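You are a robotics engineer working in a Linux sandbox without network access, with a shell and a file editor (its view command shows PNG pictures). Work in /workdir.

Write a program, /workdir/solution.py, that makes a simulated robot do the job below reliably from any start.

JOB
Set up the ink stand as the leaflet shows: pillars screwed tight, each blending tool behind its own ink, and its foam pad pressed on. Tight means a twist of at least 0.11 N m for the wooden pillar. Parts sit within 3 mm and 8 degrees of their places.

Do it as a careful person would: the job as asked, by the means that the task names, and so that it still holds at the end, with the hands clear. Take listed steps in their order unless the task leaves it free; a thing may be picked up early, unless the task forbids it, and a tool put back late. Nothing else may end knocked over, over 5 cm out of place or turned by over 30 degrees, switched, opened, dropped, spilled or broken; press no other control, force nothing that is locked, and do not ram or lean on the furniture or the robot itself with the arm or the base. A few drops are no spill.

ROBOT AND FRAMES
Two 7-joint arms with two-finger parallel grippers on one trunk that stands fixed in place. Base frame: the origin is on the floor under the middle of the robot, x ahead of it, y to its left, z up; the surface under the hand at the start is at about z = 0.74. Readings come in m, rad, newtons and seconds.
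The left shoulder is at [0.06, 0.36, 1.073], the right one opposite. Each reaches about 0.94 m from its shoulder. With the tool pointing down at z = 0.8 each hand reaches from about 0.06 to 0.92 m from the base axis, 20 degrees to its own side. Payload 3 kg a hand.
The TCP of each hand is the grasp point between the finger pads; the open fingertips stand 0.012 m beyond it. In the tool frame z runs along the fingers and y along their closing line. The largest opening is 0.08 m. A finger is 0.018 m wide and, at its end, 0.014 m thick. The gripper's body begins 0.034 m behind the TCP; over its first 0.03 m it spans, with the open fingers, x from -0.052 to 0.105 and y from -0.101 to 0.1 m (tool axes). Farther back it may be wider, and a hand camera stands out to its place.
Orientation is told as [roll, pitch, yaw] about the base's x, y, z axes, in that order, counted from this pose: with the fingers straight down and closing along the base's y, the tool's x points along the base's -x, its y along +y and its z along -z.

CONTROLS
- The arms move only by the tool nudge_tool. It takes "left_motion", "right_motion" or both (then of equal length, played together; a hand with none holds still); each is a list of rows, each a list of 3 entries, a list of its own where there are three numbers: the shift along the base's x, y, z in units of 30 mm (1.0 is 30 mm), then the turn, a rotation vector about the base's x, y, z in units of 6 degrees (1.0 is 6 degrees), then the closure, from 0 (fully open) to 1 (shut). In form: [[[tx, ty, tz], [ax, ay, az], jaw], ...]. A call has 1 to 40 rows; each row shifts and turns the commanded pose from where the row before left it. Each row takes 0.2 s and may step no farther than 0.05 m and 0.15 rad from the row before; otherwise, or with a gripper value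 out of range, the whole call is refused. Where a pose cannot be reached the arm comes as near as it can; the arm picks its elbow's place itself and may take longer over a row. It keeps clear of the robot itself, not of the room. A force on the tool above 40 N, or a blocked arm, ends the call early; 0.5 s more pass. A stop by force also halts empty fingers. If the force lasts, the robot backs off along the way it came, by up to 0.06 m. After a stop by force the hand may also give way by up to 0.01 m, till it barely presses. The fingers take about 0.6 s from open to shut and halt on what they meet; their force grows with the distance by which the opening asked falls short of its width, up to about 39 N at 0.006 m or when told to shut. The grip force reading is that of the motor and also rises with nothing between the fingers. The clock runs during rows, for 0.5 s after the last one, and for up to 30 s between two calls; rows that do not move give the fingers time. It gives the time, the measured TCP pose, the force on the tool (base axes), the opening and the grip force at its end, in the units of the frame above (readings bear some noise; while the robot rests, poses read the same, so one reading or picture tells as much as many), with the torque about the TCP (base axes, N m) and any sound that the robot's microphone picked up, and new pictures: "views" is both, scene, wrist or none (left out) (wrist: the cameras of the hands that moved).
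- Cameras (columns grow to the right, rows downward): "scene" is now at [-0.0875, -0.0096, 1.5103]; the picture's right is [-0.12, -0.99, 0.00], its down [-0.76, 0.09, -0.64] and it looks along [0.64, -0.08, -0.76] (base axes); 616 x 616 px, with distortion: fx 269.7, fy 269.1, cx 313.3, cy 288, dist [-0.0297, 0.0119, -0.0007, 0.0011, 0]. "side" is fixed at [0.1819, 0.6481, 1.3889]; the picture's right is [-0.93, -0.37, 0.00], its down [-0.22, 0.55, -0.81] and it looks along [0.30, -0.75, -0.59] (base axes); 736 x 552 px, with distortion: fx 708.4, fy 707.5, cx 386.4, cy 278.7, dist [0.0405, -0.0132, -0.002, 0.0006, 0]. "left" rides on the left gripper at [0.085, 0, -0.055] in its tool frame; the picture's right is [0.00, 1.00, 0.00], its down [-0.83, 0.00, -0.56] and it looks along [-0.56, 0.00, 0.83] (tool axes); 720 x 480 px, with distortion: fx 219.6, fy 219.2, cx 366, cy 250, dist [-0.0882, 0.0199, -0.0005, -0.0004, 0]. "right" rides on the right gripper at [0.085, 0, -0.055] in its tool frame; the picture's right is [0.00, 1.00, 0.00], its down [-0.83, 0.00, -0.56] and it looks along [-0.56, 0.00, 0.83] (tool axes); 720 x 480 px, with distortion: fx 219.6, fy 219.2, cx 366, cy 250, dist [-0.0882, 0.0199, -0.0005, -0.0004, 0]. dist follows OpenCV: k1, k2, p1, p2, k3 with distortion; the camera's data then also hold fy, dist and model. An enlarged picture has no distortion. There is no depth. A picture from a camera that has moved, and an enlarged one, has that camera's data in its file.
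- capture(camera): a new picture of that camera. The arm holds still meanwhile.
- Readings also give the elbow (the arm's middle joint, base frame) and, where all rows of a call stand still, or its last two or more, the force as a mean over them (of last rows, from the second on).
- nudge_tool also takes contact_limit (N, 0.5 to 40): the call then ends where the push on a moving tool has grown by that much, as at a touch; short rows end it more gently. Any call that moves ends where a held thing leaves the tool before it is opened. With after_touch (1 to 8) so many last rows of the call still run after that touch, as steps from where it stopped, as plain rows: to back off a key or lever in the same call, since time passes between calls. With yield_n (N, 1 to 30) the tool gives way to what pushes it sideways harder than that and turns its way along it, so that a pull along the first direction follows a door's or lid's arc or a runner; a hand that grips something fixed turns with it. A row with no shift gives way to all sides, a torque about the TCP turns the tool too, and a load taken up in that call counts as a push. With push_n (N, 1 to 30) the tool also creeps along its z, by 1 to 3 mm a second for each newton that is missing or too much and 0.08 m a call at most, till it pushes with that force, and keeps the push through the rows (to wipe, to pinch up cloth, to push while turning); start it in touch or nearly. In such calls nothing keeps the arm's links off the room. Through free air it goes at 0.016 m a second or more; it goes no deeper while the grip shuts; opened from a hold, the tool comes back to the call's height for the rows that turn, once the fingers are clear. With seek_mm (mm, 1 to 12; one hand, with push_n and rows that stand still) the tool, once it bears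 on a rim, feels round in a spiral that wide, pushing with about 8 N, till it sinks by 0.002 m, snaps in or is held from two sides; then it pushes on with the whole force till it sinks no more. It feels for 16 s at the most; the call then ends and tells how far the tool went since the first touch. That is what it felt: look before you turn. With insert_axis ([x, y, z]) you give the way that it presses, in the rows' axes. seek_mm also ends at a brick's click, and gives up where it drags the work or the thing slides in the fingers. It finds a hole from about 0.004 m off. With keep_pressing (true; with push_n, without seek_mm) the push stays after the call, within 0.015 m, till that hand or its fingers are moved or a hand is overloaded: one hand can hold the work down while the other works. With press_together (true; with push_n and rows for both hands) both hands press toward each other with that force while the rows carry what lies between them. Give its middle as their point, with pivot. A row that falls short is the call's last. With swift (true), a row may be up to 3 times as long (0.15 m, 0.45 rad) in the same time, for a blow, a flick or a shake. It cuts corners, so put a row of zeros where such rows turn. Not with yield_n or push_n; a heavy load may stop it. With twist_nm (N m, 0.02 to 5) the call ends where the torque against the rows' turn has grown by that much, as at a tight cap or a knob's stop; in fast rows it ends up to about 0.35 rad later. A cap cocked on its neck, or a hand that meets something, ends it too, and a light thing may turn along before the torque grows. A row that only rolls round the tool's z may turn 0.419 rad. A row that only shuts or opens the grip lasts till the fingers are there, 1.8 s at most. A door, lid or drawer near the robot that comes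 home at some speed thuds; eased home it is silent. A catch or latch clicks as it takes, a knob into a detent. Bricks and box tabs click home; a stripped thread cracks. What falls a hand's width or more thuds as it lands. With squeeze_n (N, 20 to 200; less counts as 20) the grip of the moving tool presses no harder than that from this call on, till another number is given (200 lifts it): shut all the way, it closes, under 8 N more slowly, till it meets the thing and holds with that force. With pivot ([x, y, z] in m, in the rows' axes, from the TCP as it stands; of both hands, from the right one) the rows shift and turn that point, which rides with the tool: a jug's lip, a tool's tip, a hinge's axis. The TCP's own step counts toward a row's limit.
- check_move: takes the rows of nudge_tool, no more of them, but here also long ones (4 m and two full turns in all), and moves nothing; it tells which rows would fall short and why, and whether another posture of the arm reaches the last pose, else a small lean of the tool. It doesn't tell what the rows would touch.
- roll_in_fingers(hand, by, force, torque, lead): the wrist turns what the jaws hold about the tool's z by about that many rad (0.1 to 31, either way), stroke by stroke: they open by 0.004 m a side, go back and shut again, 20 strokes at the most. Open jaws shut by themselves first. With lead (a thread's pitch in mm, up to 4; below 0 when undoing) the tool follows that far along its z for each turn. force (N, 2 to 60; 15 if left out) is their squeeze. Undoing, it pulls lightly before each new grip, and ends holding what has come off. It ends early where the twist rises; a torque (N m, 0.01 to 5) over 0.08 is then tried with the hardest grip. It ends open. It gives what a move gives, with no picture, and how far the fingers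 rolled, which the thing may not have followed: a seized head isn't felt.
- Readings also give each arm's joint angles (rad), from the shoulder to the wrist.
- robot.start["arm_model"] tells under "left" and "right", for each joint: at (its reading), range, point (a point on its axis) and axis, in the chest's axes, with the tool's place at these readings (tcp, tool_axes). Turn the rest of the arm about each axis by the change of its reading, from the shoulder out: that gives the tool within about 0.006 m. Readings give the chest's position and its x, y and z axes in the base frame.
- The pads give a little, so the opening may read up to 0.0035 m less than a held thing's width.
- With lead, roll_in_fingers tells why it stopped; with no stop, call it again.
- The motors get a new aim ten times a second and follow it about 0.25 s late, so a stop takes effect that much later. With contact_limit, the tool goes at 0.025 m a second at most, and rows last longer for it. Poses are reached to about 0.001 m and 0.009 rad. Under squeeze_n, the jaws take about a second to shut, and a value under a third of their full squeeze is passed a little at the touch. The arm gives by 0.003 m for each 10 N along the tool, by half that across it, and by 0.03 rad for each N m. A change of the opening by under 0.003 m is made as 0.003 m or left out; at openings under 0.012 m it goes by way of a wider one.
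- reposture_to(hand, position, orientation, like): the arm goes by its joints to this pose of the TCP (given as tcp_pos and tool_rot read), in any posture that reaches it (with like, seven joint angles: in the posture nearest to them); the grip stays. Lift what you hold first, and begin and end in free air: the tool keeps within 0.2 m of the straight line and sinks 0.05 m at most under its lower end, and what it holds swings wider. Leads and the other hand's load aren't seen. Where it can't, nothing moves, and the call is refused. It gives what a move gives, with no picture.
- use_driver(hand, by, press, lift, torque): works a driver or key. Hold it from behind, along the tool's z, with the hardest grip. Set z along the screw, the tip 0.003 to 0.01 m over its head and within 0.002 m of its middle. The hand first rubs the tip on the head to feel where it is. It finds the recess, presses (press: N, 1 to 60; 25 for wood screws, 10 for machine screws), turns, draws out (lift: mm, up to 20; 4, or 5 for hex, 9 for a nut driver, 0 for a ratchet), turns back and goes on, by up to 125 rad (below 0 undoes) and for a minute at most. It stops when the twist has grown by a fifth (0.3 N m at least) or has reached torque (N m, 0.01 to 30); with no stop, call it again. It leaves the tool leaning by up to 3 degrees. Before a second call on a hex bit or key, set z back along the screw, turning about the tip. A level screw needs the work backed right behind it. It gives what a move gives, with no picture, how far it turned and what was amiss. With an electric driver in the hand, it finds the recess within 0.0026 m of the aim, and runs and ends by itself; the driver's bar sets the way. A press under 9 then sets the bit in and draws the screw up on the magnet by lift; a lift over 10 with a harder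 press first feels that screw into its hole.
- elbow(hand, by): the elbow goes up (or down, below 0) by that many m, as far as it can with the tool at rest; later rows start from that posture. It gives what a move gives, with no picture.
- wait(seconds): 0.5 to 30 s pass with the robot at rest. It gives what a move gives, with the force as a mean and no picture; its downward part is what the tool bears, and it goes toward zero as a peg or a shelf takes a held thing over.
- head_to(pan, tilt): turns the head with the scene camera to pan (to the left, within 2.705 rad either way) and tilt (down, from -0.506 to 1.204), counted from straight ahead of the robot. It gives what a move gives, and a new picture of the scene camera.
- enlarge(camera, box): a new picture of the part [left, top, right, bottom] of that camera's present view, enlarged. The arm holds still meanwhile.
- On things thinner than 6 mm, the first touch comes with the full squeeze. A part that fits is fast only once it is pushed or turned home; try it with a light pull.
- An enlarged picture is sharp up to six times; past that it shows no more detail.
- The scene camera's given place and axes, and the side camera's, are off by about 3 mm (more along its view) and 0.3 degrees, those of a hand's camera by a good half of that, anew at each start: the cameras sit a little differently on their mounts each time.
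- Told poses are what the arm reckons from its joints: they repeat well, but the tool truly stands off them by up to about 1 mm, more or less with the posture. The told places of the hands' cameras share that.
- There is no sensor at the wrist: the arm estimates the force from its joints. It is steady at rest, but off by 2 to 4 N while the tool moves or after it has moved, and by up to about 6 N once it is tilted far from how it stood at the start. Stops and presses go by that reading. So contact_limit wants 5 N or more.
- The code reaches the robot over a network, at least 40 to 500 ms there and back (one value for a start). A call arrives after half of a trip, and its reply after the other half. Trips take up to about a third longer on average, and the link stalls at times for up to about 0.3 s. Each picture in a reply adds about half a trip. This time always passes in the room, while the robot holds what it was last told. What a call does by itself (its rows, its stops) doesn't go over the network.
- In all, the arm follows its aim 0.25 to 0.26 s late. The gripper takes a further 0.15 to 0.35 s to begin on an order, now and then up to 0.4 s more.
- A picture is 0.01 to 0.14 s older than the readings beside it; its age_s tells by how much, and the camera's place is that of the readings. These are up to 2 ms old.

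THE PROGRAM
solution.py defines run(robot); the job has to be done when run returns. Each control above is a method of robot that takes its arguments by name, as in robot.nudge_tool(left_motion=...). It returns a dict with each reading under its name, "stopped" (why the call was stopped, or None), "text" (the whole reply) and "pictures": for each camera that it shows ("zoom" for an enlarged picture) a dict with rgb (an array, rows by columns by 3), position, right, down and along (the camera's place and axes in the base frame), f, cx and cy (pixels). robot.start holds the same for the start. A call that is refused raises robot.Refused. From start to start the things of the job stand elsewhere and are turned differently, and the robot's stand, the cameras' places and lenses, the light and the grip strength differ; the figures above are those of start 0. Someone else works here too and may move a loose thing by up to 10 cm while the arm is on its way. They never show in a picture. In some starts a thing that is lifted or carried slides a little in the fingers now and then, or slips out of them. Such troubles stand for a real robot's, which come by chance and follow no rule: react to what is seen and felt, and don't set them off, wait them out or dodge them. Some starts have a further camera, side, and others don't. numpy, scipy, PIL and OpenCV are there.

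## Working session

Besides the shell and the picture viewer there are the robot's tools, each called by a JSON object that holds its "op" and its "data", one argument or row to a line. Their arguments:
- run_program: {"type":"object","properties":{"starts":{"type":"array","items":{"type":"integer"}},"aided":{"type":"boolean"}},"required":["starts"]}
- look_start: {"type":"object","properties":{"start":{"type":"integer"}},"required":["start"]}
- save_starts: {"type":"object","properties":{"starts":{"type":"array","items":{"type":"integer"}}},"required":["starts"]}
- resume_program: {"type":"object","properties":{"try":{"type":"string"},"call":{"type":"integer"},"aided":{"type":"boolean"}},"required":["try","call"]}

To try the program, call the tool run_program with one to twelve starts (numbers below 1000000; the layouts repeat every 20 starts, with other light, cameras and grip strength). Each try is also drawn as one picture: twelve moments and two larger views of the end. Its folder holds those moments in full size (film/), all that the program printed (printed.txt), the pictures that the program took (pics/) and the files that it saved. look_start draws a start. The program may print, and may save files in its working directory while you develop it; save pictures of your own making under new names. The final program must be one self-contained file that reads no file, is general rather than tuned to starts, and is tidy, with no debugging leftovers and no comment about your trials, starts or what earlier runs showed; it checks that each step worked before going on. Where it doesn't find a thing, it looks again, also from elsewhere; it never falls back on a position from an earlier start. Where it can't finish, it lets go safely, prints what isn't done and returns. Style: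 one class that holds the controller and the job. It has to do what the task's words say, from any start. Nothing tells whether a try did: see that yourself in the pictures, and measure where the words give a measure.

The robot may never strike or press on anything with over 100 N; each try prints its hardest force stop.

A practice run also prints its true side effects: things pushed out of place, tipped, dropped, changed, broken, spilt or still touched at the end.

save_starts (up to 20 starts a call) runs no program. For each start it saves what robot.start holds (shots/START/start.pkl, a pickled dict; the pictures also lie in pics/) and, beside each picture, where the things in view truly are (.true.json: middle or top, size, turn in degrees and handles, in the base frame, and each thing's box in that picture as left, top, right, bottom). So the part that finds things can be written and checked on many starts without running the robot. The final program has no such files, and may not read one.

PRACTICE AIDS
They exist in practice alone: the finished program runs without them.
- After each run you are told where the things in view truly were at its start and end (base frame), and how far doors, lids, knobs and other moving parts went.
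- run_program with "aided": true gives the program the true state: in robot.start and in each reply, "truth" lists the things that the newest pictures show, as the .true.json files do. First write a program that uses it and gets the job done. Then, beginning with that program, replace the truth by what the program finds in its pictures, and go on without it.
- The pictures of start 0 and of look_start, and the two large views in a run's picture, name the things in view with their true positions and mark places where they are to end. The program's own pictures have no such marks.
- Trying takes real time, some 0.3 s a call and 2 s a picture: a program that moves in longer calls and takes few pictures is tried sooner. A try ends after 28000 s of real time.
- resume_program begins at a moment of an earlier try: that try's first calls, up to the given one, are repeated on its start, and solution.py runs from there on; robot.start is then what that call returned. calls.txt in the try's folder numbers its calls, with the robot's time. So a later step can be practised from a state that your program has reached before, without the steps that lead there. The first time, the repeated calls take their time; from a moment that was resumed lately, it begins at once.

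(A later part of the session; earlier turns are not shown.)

```bash
cd /workdir && cp -r src src_v4 && (OMP_NUM_THREADS=1 nohup python dev/mock.py 0 $(seq 0 19) > /tmp/mock_v4.txt 2>&1 &) ; cat src/p1_head.py src/p2_geom.py src/p3_vision.py
```

```text
"""Sets up the ink stand as its leaflet shows, with two arms and their cameras.

Poses are 4 x 4 matrices in the base frame, lengths are metres and angles radians.
Things are found by fitting the edges of their known shapes to enlarged pictures.
"""
import collections
import contextlib
import functools
import itertools
from types import SimpleNamespace

import cv2
import numpy as np
from numpy.linalg import inv as inverse
from scipy.spatial.transform import Rotation

HANDS = ("left", "right")
SIDE = {"left": 1.0, "right": -1.0}
UP = np.array([0.0, 0.0, 1.0])
TABLE_Z = 0.74

# The parts in the leaflet's order, and what each is put on.
COUNT = {"pillar": 2, "rail": 1, "cube": 5, "tool": 5, "pad": 5}
HOST = {"pillar": "plate", "rail": "plate", "cube": "plate", "tool": "rail", "pad": "tool"}

# The kit, in the frame of the base plate: middle of its top, x from the pockets to the studs.
TABLE_LEVEL, BOARD_LEVEL, RACK_LEVEL, LEAFLET_LEVEL = -0.028, -0.018, 0.044, 0.109
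STUD_X, STUD_Y, STUD_HEIGHT = 0.030, 0.128, 0.012
POCKET_X, POCKET_HALF, POCKET_DEPTH = -0.032, 0.01675, 0.007
PLACES_Y = (0.088, 0.044, 0.0, -0.044, -0.088)
PILLAR_LENGTH, PIN_LENGTH = 0.066, 0.015
RAIL_THICKNESS = 0.008
HEAD_HEIGHT, PAD_HEIGHT = 0.015, 0.011
DRAWING_SCALE = 0.3135


def box(x0, x1, y0, y1, z0, z1):
    low, high = np.array([x0, y0, z0]), np.array([x1, y1, z1])
    return "box", (low + high) / 2, np.abs(high - low) / 2


def cylinder(radius, z0, z1, x=0.0, y=0.0):
    return "cylinder", np.array([x, y, (z0 + z1) / 2]), np.array([radius, radius, (z1 - z0) / 2])


SOLIDS = {
    "plate": [box(-0.06, 0.06, -0.146, 0.146, BOARD_LEVEL, 0)]
    + [cylinder(0.003, 0, STUD_HEIGHT, STUD_X, y) for y in (-STUD_Y, STUD_Y)],
    "leaflet": [box(-0.1485, 0.1485, -0.21, 0.21, -0.02, 0)],
    "drawing": [],
    "board": [box(-0.13, 0.17, -0.37, 0.37, TABLE_LEVEL, BOARD_LEVEL), box(-0.6, 0.8, -1, 1, -0.1, TABLE_LEVEL)]
    + [box(0.103, 0.157, y - 0.008, y + 0.008, BOARD_LEVEL, -0.007) for y in (-0.06, 0.06)]
    + [box(0.034 * i, 0.068 * i, 0.122 * j, 0.155 * j, BOARD_LEVEL, -0.007) for i in (-1, 1) for j in (-1, 1)],
    "rack": [box(-0.057, 0.057, -0.077, 0.077, BOARD_LEVEL - RACK_LEVEL, 0)],
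    "pillar": [cylinder(0.012, -0.0325, 0.0325), cylinder(0.0028, 0.0325, 0.0325 + PIN_LENGTH)],
    "rail": [box(-0.02, 0.02, -0.142, 0.142, -0.004, 0.004)],
    "cube": [box(-0.0158, 0.0158, -0.0158, 0.0158, -0.0098, 0.0098)],
    "tool": [cylinder(0.015, -0.0075, 0.0075), cylinder(0.0059, -0.034, -0.0075),
             cylinder(0.0075, -0.053, -0.034), cylinder(0.0045, -0.0595, -0.053)],
    "pad": [cylinder(0.0147, -0.0055, 0.0047)],
}

# Edges to look for. The last figure is 1 where the inside is the brighter side, -1 where it is
# the darker one and 0 where any change of colour will do.
#   rect: x, y, z, half x, half y     ring: x, y, z, radius
#   flanks: z0, z1, radius            corners: z0, z1, half side
EDGES = {
    "plate": [("rect", 0, 0, 0, 0.06, 0.146, 1)]
    + [("rect", POCKET_X, y, 0, POCKET_HALF, POCKET_HALF, -1) for y in PLACES_Y],
    "leaflet": [("rect", 0, 0, 0, 0.1485, 0.21, 1)]
    + [("rect", x, y, 0, 0.0645, 0.0492, 1) for x in (-0.074, 0.057) for y in 0.1005 * np.arange(-1.5, 2)],
    "drawing": [("rect", 0, 0, 0, 0.06 * DRAWING_SCALE, 0.146 * DRAWING_SCALE, -1)]
    + [("ring", x * DRAWING_SCALE, y * DRAWING_SCALE, 0, 0.016 * DRAWING_SCALE, 0)
       for x in (STUD_X, POCKET_X) for y in PLACES_Y],
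    "rack": [("rect", 0, 0, 0, 0.057, 0.077, 1)],
    "pillar": [("flanks", -0.031, 0.031, 0.012, 0), ("ring", 0, 0, -0.0325, 0.012, 0),
               ("ring", 0, 0, 0.0332, 0.012, 0), ("flanks", 0.0335, 0.0435, 0.0028, 0)],
    "rail": [("rect", 0, 0, 0.004, 0.02, 0.142, 0)]
    + [("ring", 0, y, 0.004, 0.008, -1) for y in PLACES_Y]
    + [("ring", 0, y, 0.004, 0.0033, -1) for y in (-STUD_Y, STUD_Y)],
    "cube": [("ring", 0, 0, 0.01, 0.0124, 1), ("ring", 0, 0, 0.01, 0.0113, -1),
             ("rect", 0, 0, 0.01, 0.0135, 0.0135, 0), ("rect", 0, 0, 0.0097, 0.0157, 0.0157, 0),
             ("rect", 0, 0, 0.001, 0.016, 0.016, -1), ("rect", 0, 0, -0.0097, 0.0158, 0.0158, 0),
             ("corners", -0.009, 0.009, 0.0157, 0)],
    "tool": [("ring", 0, 0, 0.0075, 0.0146, 0), ("ring", 0, 0, -0.0075, 0.015, 0),
             ("flanks", -0.007, 0.006, 0.015, 0), ("flanks", -0.029, -0.022, 0.0059, -1),
             ("flanks", -0.049, -0.042, 0.0076, -1), ("ring", 0, 0, -0.0595, 0.0045, -1)],
    "pad": [("ring", 0, 0, 0.0047, 0.0148, 0), ("ring", 0, 0, -0.0005, 0.015, 0),
            ("ring", 0, 0, -0.0055, 0.015, 0), ("flanks", -0.005, 0.004, 0.015, 0)],
}

# Lines on the surfaces along which a thing shows each of its colours.
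PAINTS = {
    "plate": {"white": [("rect", 0.025, 0, 0, 0.025, 0.11, 0)]},
    "leaflet": {"white": [("rect", 0, 0, 0, 0.14, 0.2, 0)]},
    "drawing": {},
    "rack": {"wood": [("rect", 0, 0, 0, 0.05, 0.07, 0)]},
    "pillar": {"wood": [("ring", 0, 0, z, 0.012, 0) for z in (-0.02, 0, 0.02)] + [("ring", 0, 0, 0.0325, 0.008, 0)],
               "brass": [("ring", 0, 0, z, 0.0028, 0) for z in (0.037, 0.04, 0.042, 0.044)]
               + [("ring", 0, 0, 0.0475, 0.001, 0)]},
    "rail": {"white": [("rect", 0, 0, 0.004, 0.014, 0.115, 0)]},
    "cube": {"ink": [("ring", 0, 0, 0.01, 0.007, 0), ("rect", 0, 0, 0.0055, 0.016, 0.016, 0)],
             "white": [("rect", 0, 0, -0.0055, 0.016, 0.016, 0), ("ring", 0, 0, -0.01, 0.01, 0)]},
    "tool": {"ink": [("ring", 0, 0, z, 0.015, 0) for z in (-0.003, 0.001)],
             "black": [("ring", 0, 0, 0.0075, 0.009, 0), ("ring", 0, 0, -0.045, 0.0075, 0)]},
    "pad": {"ink": [("ring", 0, 0, 0.0047, 0.011, 0), ("ring", 0, 0, 0.002, 0.015, 0)],
            "foam": [("ring", 0, 0, 0.0047, 0.012, 0)],
            "grey": [("ring", 0, 0, -0.0055, 0.009, 0)]},
}

# The ranges of hue, saturation and brightness that a colour keeps in any light.
INKS = {"red": (-10, 11), "brown": (17, 31), "yellow": (39, 56), "green": (66, 150), "blue": (205, 250)}
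SHADES = {"white": [(-60, 300), (0, 0.22), (60, 300)], "black": [(-60, 300), (0, 0.25), (0, 90)],
          "grey": [(-60, 300), (0, 0.25), (60, 230)], "wood": [(28, 44), (0.25, 0.62), (80, 300)],
          "brass": [(33, 52), (0.45, 1), (80, 300)], "ink": [(-60, 300), (0.22, 1), (15, 300)],
          "foam": [(-60, 300), (0.3, 1), (70, 300)]}

# How each kind of thing may lie: its tilt, and the turn after which it looks the same again.
USUAL_RESTS = {"rail": [(0, np.pi)], "cube": [(0, np.pi / 2)], "tool": [(0, 0)], "pad": [(0, 0)],
               "pillar": [(0, 0), (np.pi / 2, 2 * np.pi)]}
OTHER_RESTS = {"cube": [(np.pi / 2, 2 * np.pi), (np.pi, np.pi / 2)], "tool": [(0, 0), (1.42, 2 * np.pi), (np.pi, 0)],
               "pad": [(np.pi / 2, 2 * np.pi), (np.pi, 0)]}


# ---------------------------------------------------------------- geometry

def frame(rotation=None, position=(0, 0, 0)):
    pose = np.eye(4)
    if rotation is not None:
        pose[:3, :3] = rotation
    pose[:3, 3] = position
    return pose


def spin(x=0.0, y=0.0, z=0.0):
    """The rotation matrix of a rotation vector."""
    return cv2.Rodrigues(np.array([x, y, z], float))[0]


def shift(x=0.0, y=0.0, z=0.0):
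    return frame(None, (x, y, z))


def apply(pose, points):
    return np.asarray(points, float) @ pose[:3, :3].T + pose[:3, 3]


def unit(vector):
    return vector / np.maximum(np.linalg.norm(vector, axis=-1, keepdims=True), 1e-12)


def wrap(angle):
    return (angle + np.pi) % (2 * np.pi) - np.pi


def heading(vector):
    return float(np.arctan2(vector[1], vector[0]))


def swing(start, end):
    """The rotation vector of the shortest turn from one direction to another."""
    axis = np.cross(start, end)
    return unit(axis) * np.arctan2(np.linalg.norm(axis), np.dot(start, end))


def tilt_of(pose):
    return float(np.arccos(np.clip(pose[2, 2], -1, 1)))


def levelled(pose, limit=0.07):
    """The pose without its tilt, where that is small enough to be ignored."""
    return stepped(pose, np.r_[0, 0, 0, swing(pose[:3, 2], UP)]) if tilt_of(pose) < limit else pose


def difference(pose, other):
    """The shift and the rotation vector that lead from other to pose."""
    turn = Rotation.from_matrix(pose[:3, :3] @ inverse(other[:3, :3])).as_rotvec()
    return np.r_[pose[:3, 3] - other[:3, 3], turn]


def stepped(pose, step):
    return frame(spin(*step[3:]) @ pose[:3, :3], pose[:3, 3] + step[:3])


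def apart(pose, other):
    return float(np.linalg.norm(pose[:3, 3] - other[:3, 3]))


def placed(solids, pose):
    """Solids as (shape, transform into the solid's own frame, half sizes)."""
    return [(shape, inverse(pose @ shift(*middle)), half) for shape, middle, half in solids]


def corners_of(solids):
    signs = np.array(list(itertools.product((-1, 1), repeat=3)))
    return np.concatenate([middle + signs * half for _, middle, half in solids])


def skin(solids):
    """Points all over the surfaces of the solids, closer together on the small ones."""
    points = []
    for shape, middle, half in solids:
        spacings = np.clip(0.4 * np.median(half), 0.005, (0.009, 0.02, 0.009) if shape == "box" else 0.02)
        ticks = [np.linspace(-1, 1, int(count) + 1) for count in np.ceil(2 * half / spacings)]
        grid = np.stack(np.meshgrid(*ticks), -1).reshape(-1, 3)
        grid = grid[np.abs(grid).max(1) == 1]
        if shape == "cylinder":
            grid[:, :2] = unit(grid[:, :2]) * np.abs(grid[:, :2]).max(1, keepdims=True)
        points.append(middle + grid * half)
    return np.concatenate(points)


def distance_to(solids, points):
    """How far each point is from the nearest of the placed solids; below zero inside one."""
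    nearest = np.full(len(points), np.inf)
    for shape, into, half in solids:
        local = np.abs(apply(into, points))
        if shape == "box":
            out = local - half
        else:
            out = np.c_[np.hypot(local[:, 0], local[:, 1]), local[:, 2]] - half[1:]
        outside = np.sqrt((np.maximum(out, 0) ** 2).sum(1))
        nearest = np.minimum(nearest, outside + np.minimum(out.max(1), 0))
    return nearest


def hidden(solids, points, eye, margin):
    """Which points have one of the placed solids, grown by margin, between them and the eye."""
    covered = np.zeros(len(points), bool)
    for shape, into, half in solids:
        start = apply(into, points)
        way = apply(into, eye) - start + 1e-12
        ends = np.stack([(-half - margin - start) / way, (half + margin - start) / way])
        enter, leave = ends.min(0), ends.max(0)
        if shape == "cylinder":
            a = (way[:, :2] ** 2).sum(1)
            b = (way[:, :2] * start[:, :2]).sum(1)
            c = (start[:, :2] ** 2).sum(1) - (half[0] + margin) ** 2
            root = np.sqrt(np.maximum(b * b - a * c, 0))
            enter[:, 0], leave[:, 0] = (-b - root) / a, (-b + root) / a
        covered |= np.maximum(enter.max(1), 0) < np.minimum(leave.min(1), 1)
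    return covered


# ---------------------------------------------------------------- pictures

def camera_pose(picture):
    axes = np.column_stack([picture["right"], picture["down"], picture["along"]])
    return frame(Rotation.from_matrix(axes).as_matrix(), picture["position"])


def make_view(picture, pose, gains=(1, 1, 1), screens=()):
    """An undistorted picture with its camera; screens are the solids that may hide things in it."""
    image = picture["rgb"].astype(np.float32) * np.float32(gains)
    image *= np.clip(130 / (np.percentile(image[::4, ::4].max(-1), 75) + 1), 1, 2.5)
    return SimpleNamespace(pose=pose, f=picture["f"], middle=np.array([picture["cx"], picture["cy"]]),
                           image=image, blurred={}, maps={}, screens=list(screens))


def behind(view, solids):
    """The same view, in which whatever lies well behind the solids counts as hidden."""
    cores = [(shape, into, half - 0.0012) for shape, into, half in solids]
    return SimpleNamespace(**{**vars(view), "screens": view.screens + cores})


def project(view, points):
    local = apply(inverse(view.pose), points)
    return view.f * local[..., :2] / np.maximum(local[..., 2:], 1e-3) + view.middle


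def on_level(view, pixels, z):
    """Where the rays through the pixels meet the level z."""
    flat = (np.asarray(pixels, float) - view.middle) / view.f
    rays = np.concatenate([flat, np.ones_like(flat[..., :1])], -1) @ view.pose[:3, :3].T
    return view.pose[:3, 3] + rays * (z - view.pose[2, 3]) / np.minimum(rays[..., 2:], -1e-6)


def inside(view, pixels, border=2):
    rows, columns = view.image.shape[:2]
    return ((pixels >= border) & (pixels <= [columns - 1 - border, rows - 1 - border])).all(-1)


def sample(image, pixels):
    spots = np.float32(pixels).reshape(len(pixels), -1, 2)
    values = cv2.remap(image, spots, None, cv2.INTER_LINEAR, borderMode=cv2.BORDER_REPLICATE)
    return values.reshape(np.shape(pixels)[:-1] + image.shape[2:])


def smoothed(view, sigma):
    level = int(np.clip(np.round(2 * np.log2(sigma / 0.7)), 0, 8))
    if level not in view.blurred:
        view.blurred[level] = cv2.GaussianBlur(view.image, (0, 0), 0.7 * 2 ** (level / 2))
    return view.blurred[level]


def edge_samples(edge, eye, spacing):
    """Points on one edge of a shape, with the edge's direction and the outward one at each."""
    name, *size, _ = edge
    if name == "ring":
        x, y, z, radius = size
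        angles = np.linspace(0, 2 * np.pi, max(10, int(2 * np.pi * radius / spacing)), endpoint=False)
        outward = np.c_[np.cos(angles), np.sin(angles), 0 * angles]
        return [x, y, z] + radius * outward, outward[:, [1, 0, 2]] * [-1, 1, 0], outward
    lines = []
    if name == "rect":
        x, y, z, half_x, half_y = size
        for way in (-1, 1):
            lines.append(([x + way * half_x, y, z], [0, 1, 0], half_y - 0.002, [way, 0, 0]))
            lines.append(([x, y + way * half_y, z], [1, 0, 0], half_x - 0.002, [0, way, 0]))
    else:
        z0, z1, radius = size
        for way in (-1, 1):
            angle = heading(eye) + way * np.arccos(min(1, radius / (np.hypot(eye[0], eye[1]) + 1e-9)))
            out = np.array([np.cos(angle), np.sin(angle), 0])
            out = np.sign(out) if name == "corners" else out
            if np.hypot(eye[0], eye[1]) > 2 * radius:
                lines.append((radius * out + UP * (z0 + z1) / 2, UP, (z1 - z0) / 2, out))
    rows = [np.zeros((0, 9))]
    for middle, along, half, out in lines:
        steps = np.linspace(-half, half, max(3, int(2 * half / spacing) + 1))[:, None]
        rows.append(np.r_[middle, along, out] + steps * np.r_[along, np.zeros(6)])
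    return np.hsplit(np.concatenate(rows), 3)


def outline(kind, pose, view, screened=True):
    """The edge points of a thing that the view shows."""
    eye = apply(inverse(pose), view.pose[:3, 3])
    spacing = {"leaflet": 0.01, "plate": 0.003, "rail": 0.003}.get(kind, 0.002)
    parts = [edge_samples(edge, eye, spacing) for edge in EDGES[kind]]
    index = np.concatenate([np.full(len(part[0]), k) for k, part in enumerate(parts)])
    local, along, outward = (np.concatenate(column) for column in zip(*parts))
    points = apply(pose, local)
    pixels = project(view, points)
    tangent = unit(project(view, apply(pose, local + 1e-4 * along)) - pixels)
    normal = tangent[:, ::-1] * [1, -1]
    out = project(view, apply(pose, local + 1e-4 * outward)) - pixels
    normal *= np.where((normal * out).sum(1) < 0, -1, 1)[:, None]
    shown = ~hidden(placed(SOLIDS[kind], np.eye(4)), local, eye, -0.0002)
    whole = int(shown.sum())
    if screened:
        shown &= inside(view, pixels) & ~hidden(view.screens, points, view.pose[:3, 3], 0.0005)
    sign = np.array([edge[-1] for edge in EDGES[kind]])[index]
    return SimpleNamespace(points=points[shown], pixels=pixels[shown], normal=normal[shown],
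                           sign=sign[shown], index=index[shown], whole=whole)


def contrast(change, level, sign):
    """How strongly a change of colour, from the inside outward, speaks for an edge of that sign."""
    third = np.full(3, 1 / 3, np.float32)
    grey = change @ third
    strength = np.where(sign == 0, np.sqrt(np.abs(3 * (change ** 2 @ third) - 2 * grey ** 2)), -sign * grey)
    return np.maximum(strength, 0) / (level @ third + 40)


def find_edges(kind, pose, view, reach):
    """Looks across a thing's outline, up to reach to either side, for the edges in the picture."""
    found = outline(kind, pose, view)
    if len(found.points) < 6:
        return None
    local = apply(inverse(view.pose), found.points)
    found.scale = local[:, 2] / view.f
    step = np.maximum(reach / found.scale / 10, 0.3)
    blur = max(0.7, 0.8 * float(np.median(step)))
    across = np.arange(-12, 13)[None, :, None, None] * (step[:, None] * found.normal)[:, None, None]
    along = np.arange(-2, 3)[None, None, :, None] * 1.5 * blur * (found.normal[:, ::-1] * [1, -1])[:, None, None]
    profile = sample(smoothed(view, blur), found.pixels[:, None, None] + across + along).mean(2)
    slope = (profile[:, 2:] - profile[:, :-2]) * (np.hypot(blur, 1.0) / step)[:, None, None]
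    strength = contrast(slope, profile[:, 1:-1], found.sign[:, None])
    left, middle, right = strength[:, :-2], strength[:, 1:-1], strength[:, 2:]
    merit = np.where((middle >= left) & (middle > right), np.sqrt(np.minimum(middle, 0.25)), 0)
    best = (merit * np.exp(-0.5 * (np.arange(-10, 11) / 9) ** 2)).argmax(1)
    left, middle, right, merit = (a[np.arange(len(best)), best] for a in (left, middle, right, merit))
    fraction = np.clip(0.5 * (right - left) / np.maximum(2 * middle - left - right, 1e-9), -0.5, 0.5)
    found.offset = (best - 10 + fraction) * step * found.scale
    found.trust = np.where(merit > 0, np.clip((middle - 0.015) / 0.05, 0, 1), 0)
    lean = -(found.normal * local[:, :2]).sum(1) / local[:, 2]
    found.direction = np.c_[found.normal, lean] @ view.pose[:3, :3].T
    found.noise = np.hypot(0.5 * found.scale, 0.00012)
    return found


def robust_step(jacobian, found, reach, drift, freedom):
    """The least-squares step that explains the edge offsets; outliers lose their weight."""
    offset, trust, noise = (np.concatenate([getattr(f, key) for f in found])
                            for key in ("offset", "trust", "noise"))
    stiffness = np.linalg.inv(freedom @ freedom.T)
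    step = np.zeros(len(drift))
    for width in (0.6, 0.4, 0.25, 0.15):
        spread = np.maximum(width * reach, 1.5 * noise)
        weight = 0.2 * trust / (1 + ((offset - jacobian @ step) / spread) ** 2) ** 2 / spread ** 2
        step = np.linalg.solve((jacobian.T * weight) @ jacobian + stiffness,
                               jacobian.T @ (weight * offset) - stiffness @ drift)
    return step


def motion_jacobian(found, centre):
    return np.c_[found.direction, np.cross(found.points - centre, found.direction)]


def agreement(found):
    """The share of an outline that lies on edges; an outline that is mostly hidden counts less."""
    if not found:
        return 0.0
    hits = sum((f.trust * np.exp(-0.5 * (f.offset / (3 * f.noise)) ** 2)).sum() for f in found)
    return float(hits / sum(max(len(f.points), min(40, 0.5 * f.whole)) for f in found))


def fit(kind, guess, views, freedom, reach=0.003, axes=np.eye(3)):
    """Fits a shape to the views. freedom is how far each of the six motions, along axes, may be off."""
    freedom = np.kron(np.eye(2), axes) @ np.diag(freedom)
    pose, found = guess, []
    for width in np.r_[reach, np.geomspace(reach, 0.0008, 4), 0.0008]:
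        found = [f for f in (find_edges(kind, pose, view, width) for view in views) if f]
        if not found:
            break
        jacobian = np.concatenate([motion_jacobian(f, pose[:3, 3]) for f in found])
        pose = stepped(pose, robust_step(jacobian, found, width, difference(pose, guess), freedom))
    return pose, agreement(found)


def fit_mount(plate, views):
    """Fits the plate and the error of a hand camera's mount together, from several sides."""
    told = [view.pose for view in views]
    freedom = np.diag([0.01, 0.01, 0.0005, 0.002, 0.002, 0.02] + [0.002] * 3 + [0.004] * 3)
    total, correction, found = np.zeros(12), np.eye(4), []
    for width in (0.005, 0.004, 0.003, 0.002, 0.0012, 0.001, 0.001):
        pairs = [(view, find_edges("plate", plate, view, width)) for view in views]
        found = [f for _, f in pairs if f]
        if not found:
            break
        jacobian = np.concatenate([
            np.c_[motion_jacobian(f, plate[:3, 3]),
                  -motion_jacobian(f, view.pose[:3, 3]) @ np.kron(np.eye(2), view.pose[:3, :3])]
            for view, f in pairs if f])
        step = robust_step(jacobian, found, width, total, freedom)
        total += step
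        plate, correction = stepped(plate, step[:6]), correction @ stepped(np.eye(4), step[6:])
        for view, pose in zip(views, told):
            view.pose = pose @ correction
    return plate, correction, agreement(found)
```

```bash
cd /workdir && cat src/p4_find.py src/p4b_hand.py
```

```text
# ---------------------------------------------------------------- finding things

def paint_samples(kind, paint, pose, views):
    """The colours that the views show where a thing has that paint."""
    lines = [edge_samples(line, UP, 0.003) for line in PAINTS[kind][paint]]
    local = np.concatenate([line[0] for line in lines])
    body, points, colours = placed(SOLIDS[kind], np.eye(4)), apply(pose, local), [np.zeros((0, 3))]
    for view in views:
        towards = unit(apply(inverse(pose), view.pose[:3, 3]) - local)
        facing = distance_to(body, local + 0.001 * towards) - distance_to(body, local) > 0.0003
        pixels = project(view, points)
        shown = facing & inside(view, pixels) & ~hidden(view.screens, points, view.pose[:3, 3], 0.001)
        shown &= ~hidden(placed(SOLIDS[kind], pose), points, view.pose[:3, 3], -0.0002)
        if shown.any():
            colours.append(sample(smoothed(view, 0.7), pixels[shown]))
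    return np.concatenate(colours)


def shade(colours):
    """Hue in degrees, saturation and brightness of a set of colours."""
    typical = np.float32(np.median(colours, 0))
    hue, saturation, brightness = cv2.cvtColor(typical[None, None], cv2.COLOR_RGB2HSV)[0, 0]
    return (hue + 60) % 360 - 60, saturation, brightness


def outside(value, limits):
    return max(limits[0] - value, value - limits[1], 0)


def paint_match(kind, pose, views, skip=None):
    """How well the colours at a pose suit that kind of thing, from 0 to 1, and the hue of its ink."""
    misfit, ink = 0.0, None
    in_shadow = any(apart(view.pose, pose) < 0.19 for view in views)
    for paint in PAINTS[kind]:
        colours = paint_samples(kind, paint, pose, views)
        if len(colours) >= 4 and paint != skip:
            (hue, saturation, brightness), (hues, saturations, (darkest, brightest)) = shade(colours), SHADES[paint]
            misfit += (outside(hue, hues) / 6) ** 2 + (outside(saturation, saturations) / 0.1) ** 2
            misfit += (outside(brightness, (0 if in_shadow else darkest, brightest)) / 25) ** 2
            ink = hue if paint == "ink" else ink
    return float(np.exp(-0.5 * misfit)), ink


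def edge_maps(view, step):
    """For 16 directions, how clearly any edge and a bright-to-dark one show within half a step."""
    spread = max(1, round(0.5 * step * view.f / (view.pose[2, 3] - TABLE_Z)))
    if spread not in view.maps:
        image = smoothed(view, 1.0)
        dx, dy = (cv2.Sobel(image, -1, *order, scale=0.35) for order in ((1, 0), (0, 1)))
        disc = cv2.getStructuringElement(cv2.MORPH_ELLIPSE, (2 * spread + 1,) * 2)
        full = np.hypot(contrast(dx, image, 0), contrast(dy, image, 0)) + 1e-6
        maps = np.zeros((2, 16) + full.shape, np.uint8)
        for k in range(8):
            change = np.float32(np.cos(k * np.pi / 8)) * dx + np.float32(np.sin(k * np.pi / 8)) * dy
            strength = contrast(change, image, 0)
            clear = np.uint8(255 * np.clip((strength - 0.02) / 0.08, 0, 1) * np.minimum(strength / full, 1) ** 8)
            falls = change.sum(-1) < 0
            for slot, part in (((0, k), clear), ((1, k), clear * falls), ((1, k + 8), clear * ~falls)):
                maps[slot] = cv2.GaussianBlur(cv2.dilate(part, disc), (0, 0), 0.5 * spread)
            maps[0, k + 8] = maps[0, k]
        view.maps[spread] = maps
    return view.maps[spread]


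def scan(kind, rotation, spots, view, step):
    """How well the outline of a thing, turned that way, lies on edges at each of the nearby spots."""
    middle = spots.mean(0)
    shape = outline(kind, frame(rotation, middle), view, screened=False)
    some = np.linspace(0, len(shape.points) - 1, min(70, len(shape.points))).astype(int)
    normal = shape.normal[some] * np.where(shape.sign[some] < 0, -1, 1)[:, None]
    direction = np.round(np.arctan2(normal[:, 1], normal[:, 0]) * 8 / np.pi).astype(int) % 16
    local = np.float32(apply(inverse(view.pose), shape.points[some]).T)[:, None] \
        + np.float32(((spots - middle) @ view.pose[:3, :3]).T)[:, :, None]
    pixels = local[:2] * np.float32(view.f) / np.maximum(local[2], 0.01) + np.float32(view.middle + 0.5)[:, None, None]
    column, row = (np.clip(p, 0, size - 1).astype(int) for p, size in zip(pixels, view.image.shape[1::-1]))
    within = (np.abs(column - pixels[0]) < 1) & (np.abs(row - pixels[1]) < 1)
    return (edge_maps(view, step)[np.abs(shape.sign[some]), direction, row, column] * within).mean(1) / 255


def busy(view, spots, step):
    """Which spots have edges of every direction around them, as any small thing has."""
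    if "busy" not in view.maps:
        size = round(0.06 * view.f / (view.pose[2, 3] - TABLE_Z))
        groups = edge_maps(view, step)[0, :8].reshape((4, 2) + view.image.shape[:2]).max(1)
        view.maps["busy"] = np.sort([cv2.blur(group, (size, size)) for group in groups], 0)[1]
    return sample(view.maps["busy"], project(view, spots)) > 4


def tiles(origin, x_range, y_range, step, count=36):
    """A grid of points on a rectangle, cut into square tiles."""
    xs, ys = (np.arange(low, high + step, step) for low, high in (x_range, y_range))
    return [apply(origin, np.stack(np.meshgrid(x, y, [0]), -1).reshape(-1, 3))
            for x in np.array_split(xs, -(-len(xs) // count)) for y in np.array_split(ys, -(-len(ys) // count))]


def likely_poses(kind, stances, grid, views, step):
    """Tries a thing at each spot of the grid in each stance; yields poses with their views, the best first."""
    peaks = []
    for tile in grid:
        middle = tile.mean(0)
        showing = [view for view in views if inside(view, project(view, tile[::7])).mean() > 0.3]
        for view in sorted(showing, key=lambda v: np.linalg.norm(v.pose[:3, 3] - middle))[:2]:
            spots = tile[busy(view, tile + 0.015 * UP, step)]
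            for stance in stances if len(spots) else ():
                scores = scan(kind, stance[:3, :3], spots + stance[:3, 3], view, step)
                while scores.max() > 0.3:
                    spot = spots[scores.argmax()]
                    peaks.append((scores.max(), shift(*spot) @ stance, view))
                    scores[np.linalg.norm(spots - spot, axis=1) < 8 * step] = 0
    chosen = np.zeros((0, 3))
    for _, pose, view in sorted(peaks, key=lambda peak: -peak[0])[:1000]:
        crowd = (np.linalg.norm(chosen - pose[:3, 3], axis=1) < 8 * step).sum()
        if crowd < 3 and paint_match(kind, pose, [view], "brass")[0] > 0.2:
            chosen = np.r_[chosen, pose[None, :3, 3]]
            yield pose, view


def find_flat(kind, rotations, grid, step, view, axes=np.eye(3)):
    """The pose of a flat shape whose middle lies somewhere on the grid, and how well it fits."""
    guesses = likely_poses(kind, list(map(frame, rotations)), grid, [view], step)
    fits = [fit(kind, pose, [view], [2 * step, 2 * step, 0.4 * step, 0.002, 0.002, 0.1], 1.2 * step, axes)
            for pose, _ in itertools.islice(guesses, 9)]
    return max(fits, key=lambda result: result[1], default=(None, 0.0))


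def name_inks(hues, inks=tuple(INKS)):
    """Gives each of up to five hues an ink of its own; None where no ink is left that suits it."""
    def misfit(hue, ink):
        return 2.0 if hue is None else outside(hue, INKS[ink]) + 0.01 * abs(hue - np.mean(INKS[ink]))

    best = min(itertools.permutations(inks, len(hues)),
               key=lambda names: sum(min(m, 4) for m in map(misfit, hues, names)))
    return [ink if misfit(hue, ink) < 4 else None for hue, ink in zip(hues, best)]


def read_order(leaflet, view):
    """The inks from left to right in the leaflet's drawing from above, or None."""
    rotations = [leaflet[:3, :3] @ spin(z=angle) for angle in (-0.06, 0, 0.06)]
    grid = tiles(leaflet, (-0.14, 0.14), (-0.19, 0.19), 0.002, 50)
    drawing, quality = find_flat("drawing", rotations, grid, 0.002, view, leaflet[:3, :3])
    if quality < 0.5:
        return None

    def colours(x, y):
        spots = [(x + dx, y + dy, 0) for dx in (-0.004, 0, 0.004) for dy in (-0.004, 0, 0.004)]
        return sample(view.image, project(view, apply(drawing, DRAWING_SCALE * np.array(spots))))

    grey = np.median(np.concatenate([colours(POCKET_X, y) for y in (-STUD_Y, STUD_Y)]), 0)
    pads, cubes = (name_inks([shade(colours(x, y) / grey)[0] for y in PLACES_Y]) for x in (STUD_X, POCKET_X))
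    return pads if pads == cubes and None not in pads else None


def surface_under(solids, points):
    """The height of the topmost of the level solids at each point."""
    level = np.full(len(points), -np.inf)
    for solid in solids:
        pose = inverse(solid[1])
        if tilt_of(pose) < 0.1:
            over = distance_to([solid], np.c_[points[:, :2], np.full(len(points), pose[2, 3])]) < 0
            level[over] = np.maximum(level[over], pose[2, 3] + solid[2][2])
    return level


def foot_depth(kind, rotation):
    return -(corners_of(SOLIDS[kind]) @ rotation[2]).min()


def body_of(kind, pose):
    return apply(pose, skin(SOLIDS[kind]))


def flattened(kind, pose):
    """The pose of a slanting thing if it lay level, as low as it now reaches."""
    level = levelled(pose, np.pi)
    return shift(z=body_of(kind, pose)[:, 2].min() - body_of(kind, level)[:, 2].min()) @ level


def unsunk(kind, pose, ground):
    """The pose, raised by as much as it seems to have sunk into the ground."""
    points = apply(pose, skin(SOLIDS[kind][:1]))
    depths = surface_under(ground, points) - points[:, 2]
    return shift(z=max(0, depths.max()) if depths.max() < (0.003 if kind == "cube" else 0.009) else 0) @ pose


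def brassiness(pose, views):
    colours = paint_samples("pillar", "brass", pose, views)
    return np.mean((colours[:, 1] - colours[:, 2]) / (colours[:, 0] + 40)) if len(colours) >= 4 else 0.22


def judged(kind, guess, views, freedom, reach=0.004, axes=np.eye(3)):
    """A fitted thing with the hue of its ink and its merit: how well edges and colours agree."""
    pose, quality = fit(kind, guess, views, freedom, reach, axes)
    match, hue = paint_match(kind, pose, views)
    return SimpleNamespace(kind=kind, pose=pose, quality=quality, merit=quality * match, hue=hue,
                           seat=None, checked=False)


def best_of(first, others, margin=0.05):
    """The first sighting, unless one of the others is clearly better."""
    best = max(others, key=lambda thing: thing.merit, default=first)
    return best if best.merit > first.merit + margin else first


def flat_pad(near, ground, views):
    """The best sighting of a pad that lies flat on the ground near a point."""
    level = surface_under(ground, near[None])[0] + PAD_HEIGHT / 2
    guesses = [shift(near[0] + x, near[1] + y, level) for x, y in itertools.product((-0.003, 0, 0.003), repeat=2)]
    return max((judged("pad", guess, views, [0.004, 0.004, 0.0003] + [0.002] * 3, 0.003) for guess in guesses),
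               key=lambda thing: thing.merit)


def sighting(kind, guess, views):
    """Fits a loose thing in all six motions; where it fits poorly, also from other leans."""
    marks = apply(guess, [(0, y, 0) for y in (PLACES_Y if kind == "rail" else [0])])
    views = [view for view in views if inside(view, project(view, marks), 5).any()]
    freedom = [0.006] * 3 + [0.05 if kind in ("pad", "tool") else 0.2] * 3
    best = judged(kind, guess, views, freedom)
    if kind == "pillar" and tilt_of(best.pose) > 0.8:
        reverse = best.pose @ frame(spin(x=np.pi))
        if brassiness(reverse, views) > brassiness(best.pose, views):
            guess, best = reverse, judged(kind, reverse, views, freedom)
    if kind == "rail":
        slid = [best.pose @ shift(y=y) for y in PLACES_Y if y]
        best = best_of(best, (judged(kind, pose, views, freedom) for pose in slid))
    if best.merit < 0.78 and best.quality > 0.3:
        leans = [np.array([0, 0, 0, 0.3 * np.cos(a), 0.3 * np.sin(a), 0]) for a in np.arange(5) * 0.4 * np.pi]
        best = best_of(best, (judged(kind, stepped(guess, lean), views, freedom) for lean in leans))
    return best


def triangulated(kind, pose, view, views):
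    """The pose, slid along the view's line of sight to where the other views show the thing too."""
    ray = view.pose[:3, 3] - pose[:3, 3]
    rises = np.linspace(-0.024, 0.024, 25)
    spots = pose[:3, 3] + rises[:, None] * ray / ray[2]
    scores = sum(scan(kind, pose[:3, :3], spots, other, 0.003) for other in views)
    return frame(pose[:3, :3], spots[np.argmax(scores - 6 * np.abs(rises))])


def sightings(kind, rests, region, ground, views, known, wanted):
    """Things of one kind that the views seem to show on the ground, beside the known ones."""
    step = 0.006 if kind == "rail" else 0.003
    turn = 2 * np.pi / {"rail": 72, "pillar": 35, "tool": 36}.get(kind, 24)
    grid = [np.c_[tile[:, :2], surface_under(ground, tile)] for tile in tiles(*region, step)]
    stances = []
    for tilt, period in rests:
        height = HEAD_HEIGHT / 2 if rests is USUAL_RESTS["tool"] else foot_depth(kind, spin(y=tilt))
        stances += [frame(spin(z=yaw) @ spin(y=tilt), height * UP) for yaw in np.arange(0, max(period, turn), turn)]
    seen, taken = [], [solid for thing in known for solid in placed(SOLIDS[thing.kind], thing.pose)]
    guesses = ((pose, view) for pose, view in likely_poses(kind, stances, grid, views, step)
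               if distance_to(taken, pose[None, :3, 3])[0] > 0.002)
    for pose, view in itertools.islice(guesses, 40):
        pose, quality = fit(kind, pose, [view], [0.004, 0.004, 0.003, 0.03, 0.03, 0.15], 1.3 * step)
        thing = sighting(kind, triangulated(kind, pose, view, views), views) if quality > 0.3 else None
        if thing and distance_to(taken + ground, thing.pose[None, :3, 3])[0] > 0:
            seen.append(thing)
            if thing.merit > 0.84 and overlap(thing, taken, views) < 0.3:
                taken += placed(SOLIDS[kind], thing.pose)
                wanted -= 1
                if not wanted:
                    break
    return seen


def overlap(thing, solids, views):
    """The least share of a thing's outline that lies before or behind the solids in any view."""
    shares = []
    for view in views:
        shape, eye = outline(thing.kind, thing.pose, view), view.pose[:3, 3]
        if len(shape.points) > 0.4 * shape.whole:
            shares.append(hidden(solids, 2 * shape.points - eye, eye, 0.0015).mean())
    return min(shares, default=1.0)


def distinct(seen, seated, views):
    """The best sightings of the missing things, less those that only borrow the edges of another thing."""
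    chosen = []
    for thing in sorted(seen, key=lambda thing: 0.15 * (thing.kind == "pad") - thing.merit):
        missing = COUNT[thing.kind] - sum(other.kind == thing.kind for other in seated + chosen)
        rivals = chosen + [other for other in seated if other.kind != HOST[thing.kind]
                           and None not in (other.hue, thing.hue) and abs(other.hue - thing.hue) < 20]
        solids = [solid for other in rivals for solid in placed(SOLIDS[other.kind][:1], other.pose)]
        if missing and thing.merit > 0.55 and overlap(thing, solids, views) < 0.3:
            chosen.append(thing)
    return chosen


# ---------------------------------------------------------------- the hand

DOWN = np.diag([-1.0, 1.0, -1.0])
CAMERA_MOUNT = frame(spin(y=-0.5966) @ spin(z=np.pi / 2), (0.085, 0, -0.055))
CAMERA_SOLIDS = [box(0.07, 0.106, -0.016, 0.016, -0.1, -0.047), box(0.02, 0.07, -0.016, 0.016, -0.11, -0.07)]
SIGHT_LINE = np.linspace(0.25, 1, 12)[:, None] * CAMERA_MOUNT[:3, 3]
WIDTH = {"pillar": 0.024, "rail": 0.04, "cube": 0.032, "tool": 0.03, "pad": 0.03}
PERIOD = {"rail": np.pi, "cube": np.pi / 2}

# Ways to hold each kind: cost, leans of the hand about its closing line in degrees, the pinched
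# point (x, z) of the thing, and how far that point lies beyond the TCP.
GRIPS = {
    "pillar": [(0, [0], (0, 0.021), 0.0035), (0, [68, 76], (0, 0.018), 0.0045),
               (1, [60, 84, -48, -55], (0, 0.018), 0.0055), (2, [70, 90, 110, -70, -90, -110], (0, 0), 0.0045),
               (3, [70, 90, 110, -70, -90, -110], (0, -0.02), 0.0045), (3, [90, -90, -110], (0, 0.022), 0.0045)],
    "rail": [(0, [0], (0, 0), 0.005), (0.5, [0], (0, 0), 0.0098)]
    + [(3 + 20 * abs(x), [0], (x, 0), 0.0098) for x in (0.066, -0.066, 0.13, -0.13)]
    + [(7, [25], (0.139, 0), 0.0105), (7, [-25], (-0.139, 0), 0.0105)],
    "cube": [(0, [-11, -17], (-0.003, 0.004), 0.007), (0, [-11, -17], (-0.003, 0.007), 0.009),
             (0.5, [-24], (-0.003, 0.005), 0.008), (1, [0, 12, 24], (0, 0.004), 0.007),
             (1, [45, 62, 75, 90, -50, -90, 115, -135, 155, -155, 180], (0, 0), 0.008)],
    "tool": [(0, [0], (0, 0.002), 0.007), (1, [12, -12], (0, 0.002), 0.008),
             (1, [58, 66, 82, 100, -42, -50, -82, -100], (0, 0), 0.004), (2, [180, 150, -140], (0, -0.03), 0.004)],
    "pad": [(0, [0], (0, 0.001), 0.008), (1, [10, -10], (0, 0.001), 0.0085),
            (1.5, [20], (-0.003, 0.001), 0.0098), (1.5, [-20], (0.003, 0.001), 0.0098),
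            (2, [32], (-0.004, 0.001), 0.0115), (2, [-32], (0.004, 0.001), 0.0115),
            (1, [62, 75, 90, -50, -90, 115], (0, 0), 0.006), (1, [180, 156, -156], (0, -0.001), 0.0115)],
}


def grips(kind):
    """Each way to hold a thing: its cost and the tool's pose in the thing's frame."""
    across = frame(spin(z=np.pi / 2 if kind == "rail" else 0))
    return [(cost + 0.1 * rank, across @ frame(spin(y=np.radians(lean)), (x, 0, z)) @ frame(DOWN, back * UP))
            for cost, leans, (x, z), back in GRIPS[kind] for rank, lean in enumerate(leans)]


def touches(point, yaws):
    """Tool poses, the more upright ones first, in which the shut fingertips rest on a point."""
    for lean in np.radians([0, -11, 11, -22, 22, -35, 35, 50]):
        yield [frame(spin(z=yaw) @ spin(y=lean) @ DOWN, point) @ shift(0.009 * np.sign(lean), 0, -0.012)
               for yaw in yaws]


def variants(kind, pose):
    """The poses in which a thing looks the same."""
    if kind not in PERIOD:
        azimuth = heading(pose[:3, 2]) if tilt_of(pose) > 0.1 else 0.0
        pose = frame(spin(*swing(UP, pose[:3, 2])) @ spin(z=azimuth), pose[:3, 3])
    return [pose @ frame(spin(z=angle)) for angle in np.arange(0, 6.28, PERIOD.get(kind, np.pi / 12))]


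def hand_solids(opening):
    solids = [box(-0.021, 0.021, -0.101, 0.101, -0.1, -0.033), box(-0.032, 0.032, -0.06, 0.06, -0.1, -0.065),
              box(-0.052, -0.028, -0.016, 0.016, -0.1, -0.039), cylinder(0.055, -0.27, -0.1)]
    for way in (-1, 1):
        for half, thickness, z0, z1 in ((0.009, 0.0145, -0.006, 0.012), (0.0105, 0.021, -0.015, -0.006),
                                        (0.0105, 0.0265, -0.033, -0.015)):
            solids.append(box(-half, half, way * opening / 2, way * (opening / 2 + thickness), z0, z1))
    return solids


@functools.lru_cache(maxsize=None)
def hand_skin(millimetres):
    return skin(hand_solids(millimetres / 1000) + CAMERA_SOLIDS)


def gauge(solids):
    """A function that gives the gaps between some points and those solids that are nearer than within."""
    poses = inverse(np.reshape([into for _, into, _ in solids], (-1, 4, 4)))
    extents = (np.abs(poses[:, :3, :3]) * np.reshape([half for _, _, half in solids], (-1, 1, 3))).sum(2)

    def gaps(points, within):
        low, high, found = poses[:, :3, 3] - extents - within, poses[:, :3, 3] + extents + within, [within]
        for k in np.flatnonzero(((high > points.min(0)) & (low < points.max(0))).all(1)):
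            near = points[points[:, 2] < high[k, 2]]
            near = near[((near > low[k]) & (near < high[k])).all(1)]
            if len(near):
                found.append(min(within, distance_to(solids[k:k + 1], near).min()))
        return np.array(found)

    return gaps


def raised(tool, height):
    """The tool drawn upward, square to its closing line."""
    return shift(*(height * unit(UP - tool[2, 1] * tool[:3, 1]))) @ tool


def alike(tool, other):
    return np.abs(difference(tool, other) * [8, 8, 1, 1, 1, 1]).max() < 0.2


def rows_between(start, goal, jaw, stride):
    """The rows of nudge_tool that lead straight from one pose to another."""
    step = difference(goal, start)
    count = int(max(np.linalg.norm(step[:3]) / stride, np.linalg.norm(step[3:]) / 0.145)) + 1
    return [[(step[:3] / count / 0.03).tolist(), (step[3:] / count / np.radians(6)).tolist(), jaw]] * count


def still_rows(count, jaw):
    return [[[0.0, 0.0, 0.0], [0.0, 0.0, 0.0], jaw]] * count


# ---------------------------------------------------------------- the arm

EASY_POSTURE = np.array([0, -0.3, 0, 2.4, 0, 1.0, 0])
ELBOW_UP = np.array([0, 0, 2e-5, 0, 1e-5, 0, 0])
COMFORT = np.array([0.4, 0.4, 0.4, 0.2, 1.2, 0.4, 1.5])
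LEVERS = np.array([1, 1, 1, 0.3, 0.3, 0.3])
WRIST_ROOM, HAND_ROOM, LONGEST_SWEEP = 0.075, 0.025, 0.55


def arm_of(start, hand):
    """An arm's model in the base frame, with each joint as a screw."""
    model, chest = start["arm_model"][hand], frame(np.transpose(start["chest axes"]), start["chest position"])
    axes, points, screws = model["axis"] @ chest[:3, :3].T, apply(chest, model["point"]), np.zeros((7, 1, 4, 4))
    screws[:, 0, :3, :3], screws[:, 0, :3, 3] = np.cross(np.eye(3), axes[:, None]), np.cross(points, axes)
    return SimpleNamespace(axes=axes, points=points, screws=screws, at=model["at"], limits=np.transpose(model["range"]),
                           tool=chest @ frame(np.transpose(model["tool_axes"]), model["tcp"]))


def forward(arm, postures):
    """For each posture: the tool's pose, three points inside the bulges of the wrist, and the Jacobian."""
    turns = (postures - arm.at).T[..., None, None]
    moves = np.eye(4) + np.sin(turns) * arm.screws + (1 - np.cos(turns)) * (arm.screws @ arm.screws)
    links = np.stack(list(itertools.accumulate(moves, np.matmul)), 1)
    axes, points = (np.einsum("njab,jb->nja", links[..., :3, :3], local) for local in (arm.axes, arm.points))
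    tools, points = links[:, -1] @ arm.tool, points + links[..., :3, 3]
    wrists = [points[:, 5] + 0.085 * axes[:, 5], points[:, 5] - 0.085 * axes[:, 5], tools[:, :3] @ [0, 0, -0.23, 1]]
    jacobians = np.concatenate([np.cross(axes, tools[:, None, :3, 3] - points), axes], 2) * LEVERS
    return tools, np.stack(wrists, 1), jacobians


def follow(arm, postures, tools, rounds=4, pull=np.zeros(7)):
    """Where the postures lead as the tool goes to new poses, and how awkward that is; infinitely if out of reach."""
    for _ in range(rounds):
        reached, _, jacobians = forward(arm, postures)
        turns = Rotation.from_matrix(tools[:, :3, :3] @ reached[:, :3, :3].swapaxes(1, 2)).as_rotvec()
        errors = np.c_[tools[:, :3, 3] - reached[:, :3, 3], turns] * LEVERS
        damping = np.diag(pull) + (1e-5 + 0.1 * (errors ** 2).sum(1))[:, None, None] * np.eye(7)
        slopes = jacobians @ errors[..., None] - (pull * postures)[..., None]
        steps = np.linalg.solve(jacobians @ jacobians.swapaxes(1, 2) + damping, slopes)[..., 0]
        postures = postures + steps / np.maximum(1, 2 * np.abs(steps).max(1, keepdims=True))
    margins = np.minimum(postures - arm.limits[0], arm.limits[1] - postures)
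    agility = np.linalg.svd(jacobians, compute_uv=False)[:, -1]
    strain = 2 * (np.maximum(1 - margins / COMFORT, 0) ** 2).sum(1) + (0.03 / agility) ** 2
    strain[((margins / COMFORT).min(1) < 0.12) | (np.abs(errors).max(1) > 0.001)] = np.inf
    return postures, strain


def easy_postures(arm, tools):
    """Joint angles for each of the tool poses, with the elbow up and the forearm little rolled."""
    offsets = tools[:, :2] @ [0, 0, -0.2, 1] - arm.points[0, :2]
    azimuths = np.arctan2(offsets[:, 1], offsets[:, 0])
    yaws = np.arctan2(-tools[:, 1, 0] - tools[:, 0, 1], tools[:, 1, 1] - tools[:, 0, 0])
    postures, middle = np.tile(EASY_POSTURE, (len(tools), 1)), arm.limits[:, 6].mean()
    postures[:, 0] = arm.axes[0, 2] * azimuths
    postures[:, 6] = middle + wrap(arm.axes[0, 2] * (azimuths - yaws) - middle)
    return follow(arm, postures, tools, 12, ELBOW_UP)[0]


def lifted(tools, level):
    """The poses, with those that are lower raised to that level."""
    tools = np.array(tools)
    tools[:, 2, 3] = np.maximum(tools[:, 2, 3], level)
    return tools


def strains(arm, tools, gaps):
    """How awkward each pose and the way down to it are for the arm; infinitely where the wrist has no room."""
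    postures, worst = easy_postures(arm, tools), np.zeros(len(tools))
    worst[[gaps(wrist, WRIST_ROOM).min() < WRIST_ROOM for wrist in forward(arm, postures)[1]]] = np.inf
    for level in TABLE_Z + np.array([0, 0.07, 0.12, 0.17, 0.22]):
        lower, (postures, strain) = postures, follow(arm, postures, lifted(tools, level))
        worst = np.maximum(worst, strain + 10 * np.abs(postures - lower).max(1) ** 2)
    return worst


def next_sweep(arm, posture, ends, floor, longest, points, gaps):
    """A move by the joints from above one tool pose towards another, as low as leaves the points on the hand room."""
    postures = np.r_[[posture], easy_postures(arm, ends[1:])]
    for level in max(floor, ends[:, 2, 3].min()) + np.arange(0, 0.3, 0.025):
        tops = lifted(ends, level)
        postures, strain = follow(arm, postures, tops)
        count = int(max(apart(*tops) / 0.025, np.abs(postures[1] - postures[0]).max() / 0.08)) + 2
        way = np.linspace(*postures, count + 1)
        tools, wrists, _ = forward(arm, way)
        if strain[1] < np.inf and gaps(np.concatenate(wrists), WRIST_ROOM).min() >= WRIST_ROOM \
                and all(gaps(apply(tool, points), HAND_ROOM).min() >= HAND_ROOM for tool in tools):
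            length = np.linalg.norm(np.diff(tools[:, :3, 2:], axis=0) * [0.5, 1], axis=(1, 2)).sum()
            stop = max(1, count // int(1 + length / longest))
            return SimpleNamespace(level=level, start=tops[0], end=tools[stop], posture=way[stop])
    return None
```

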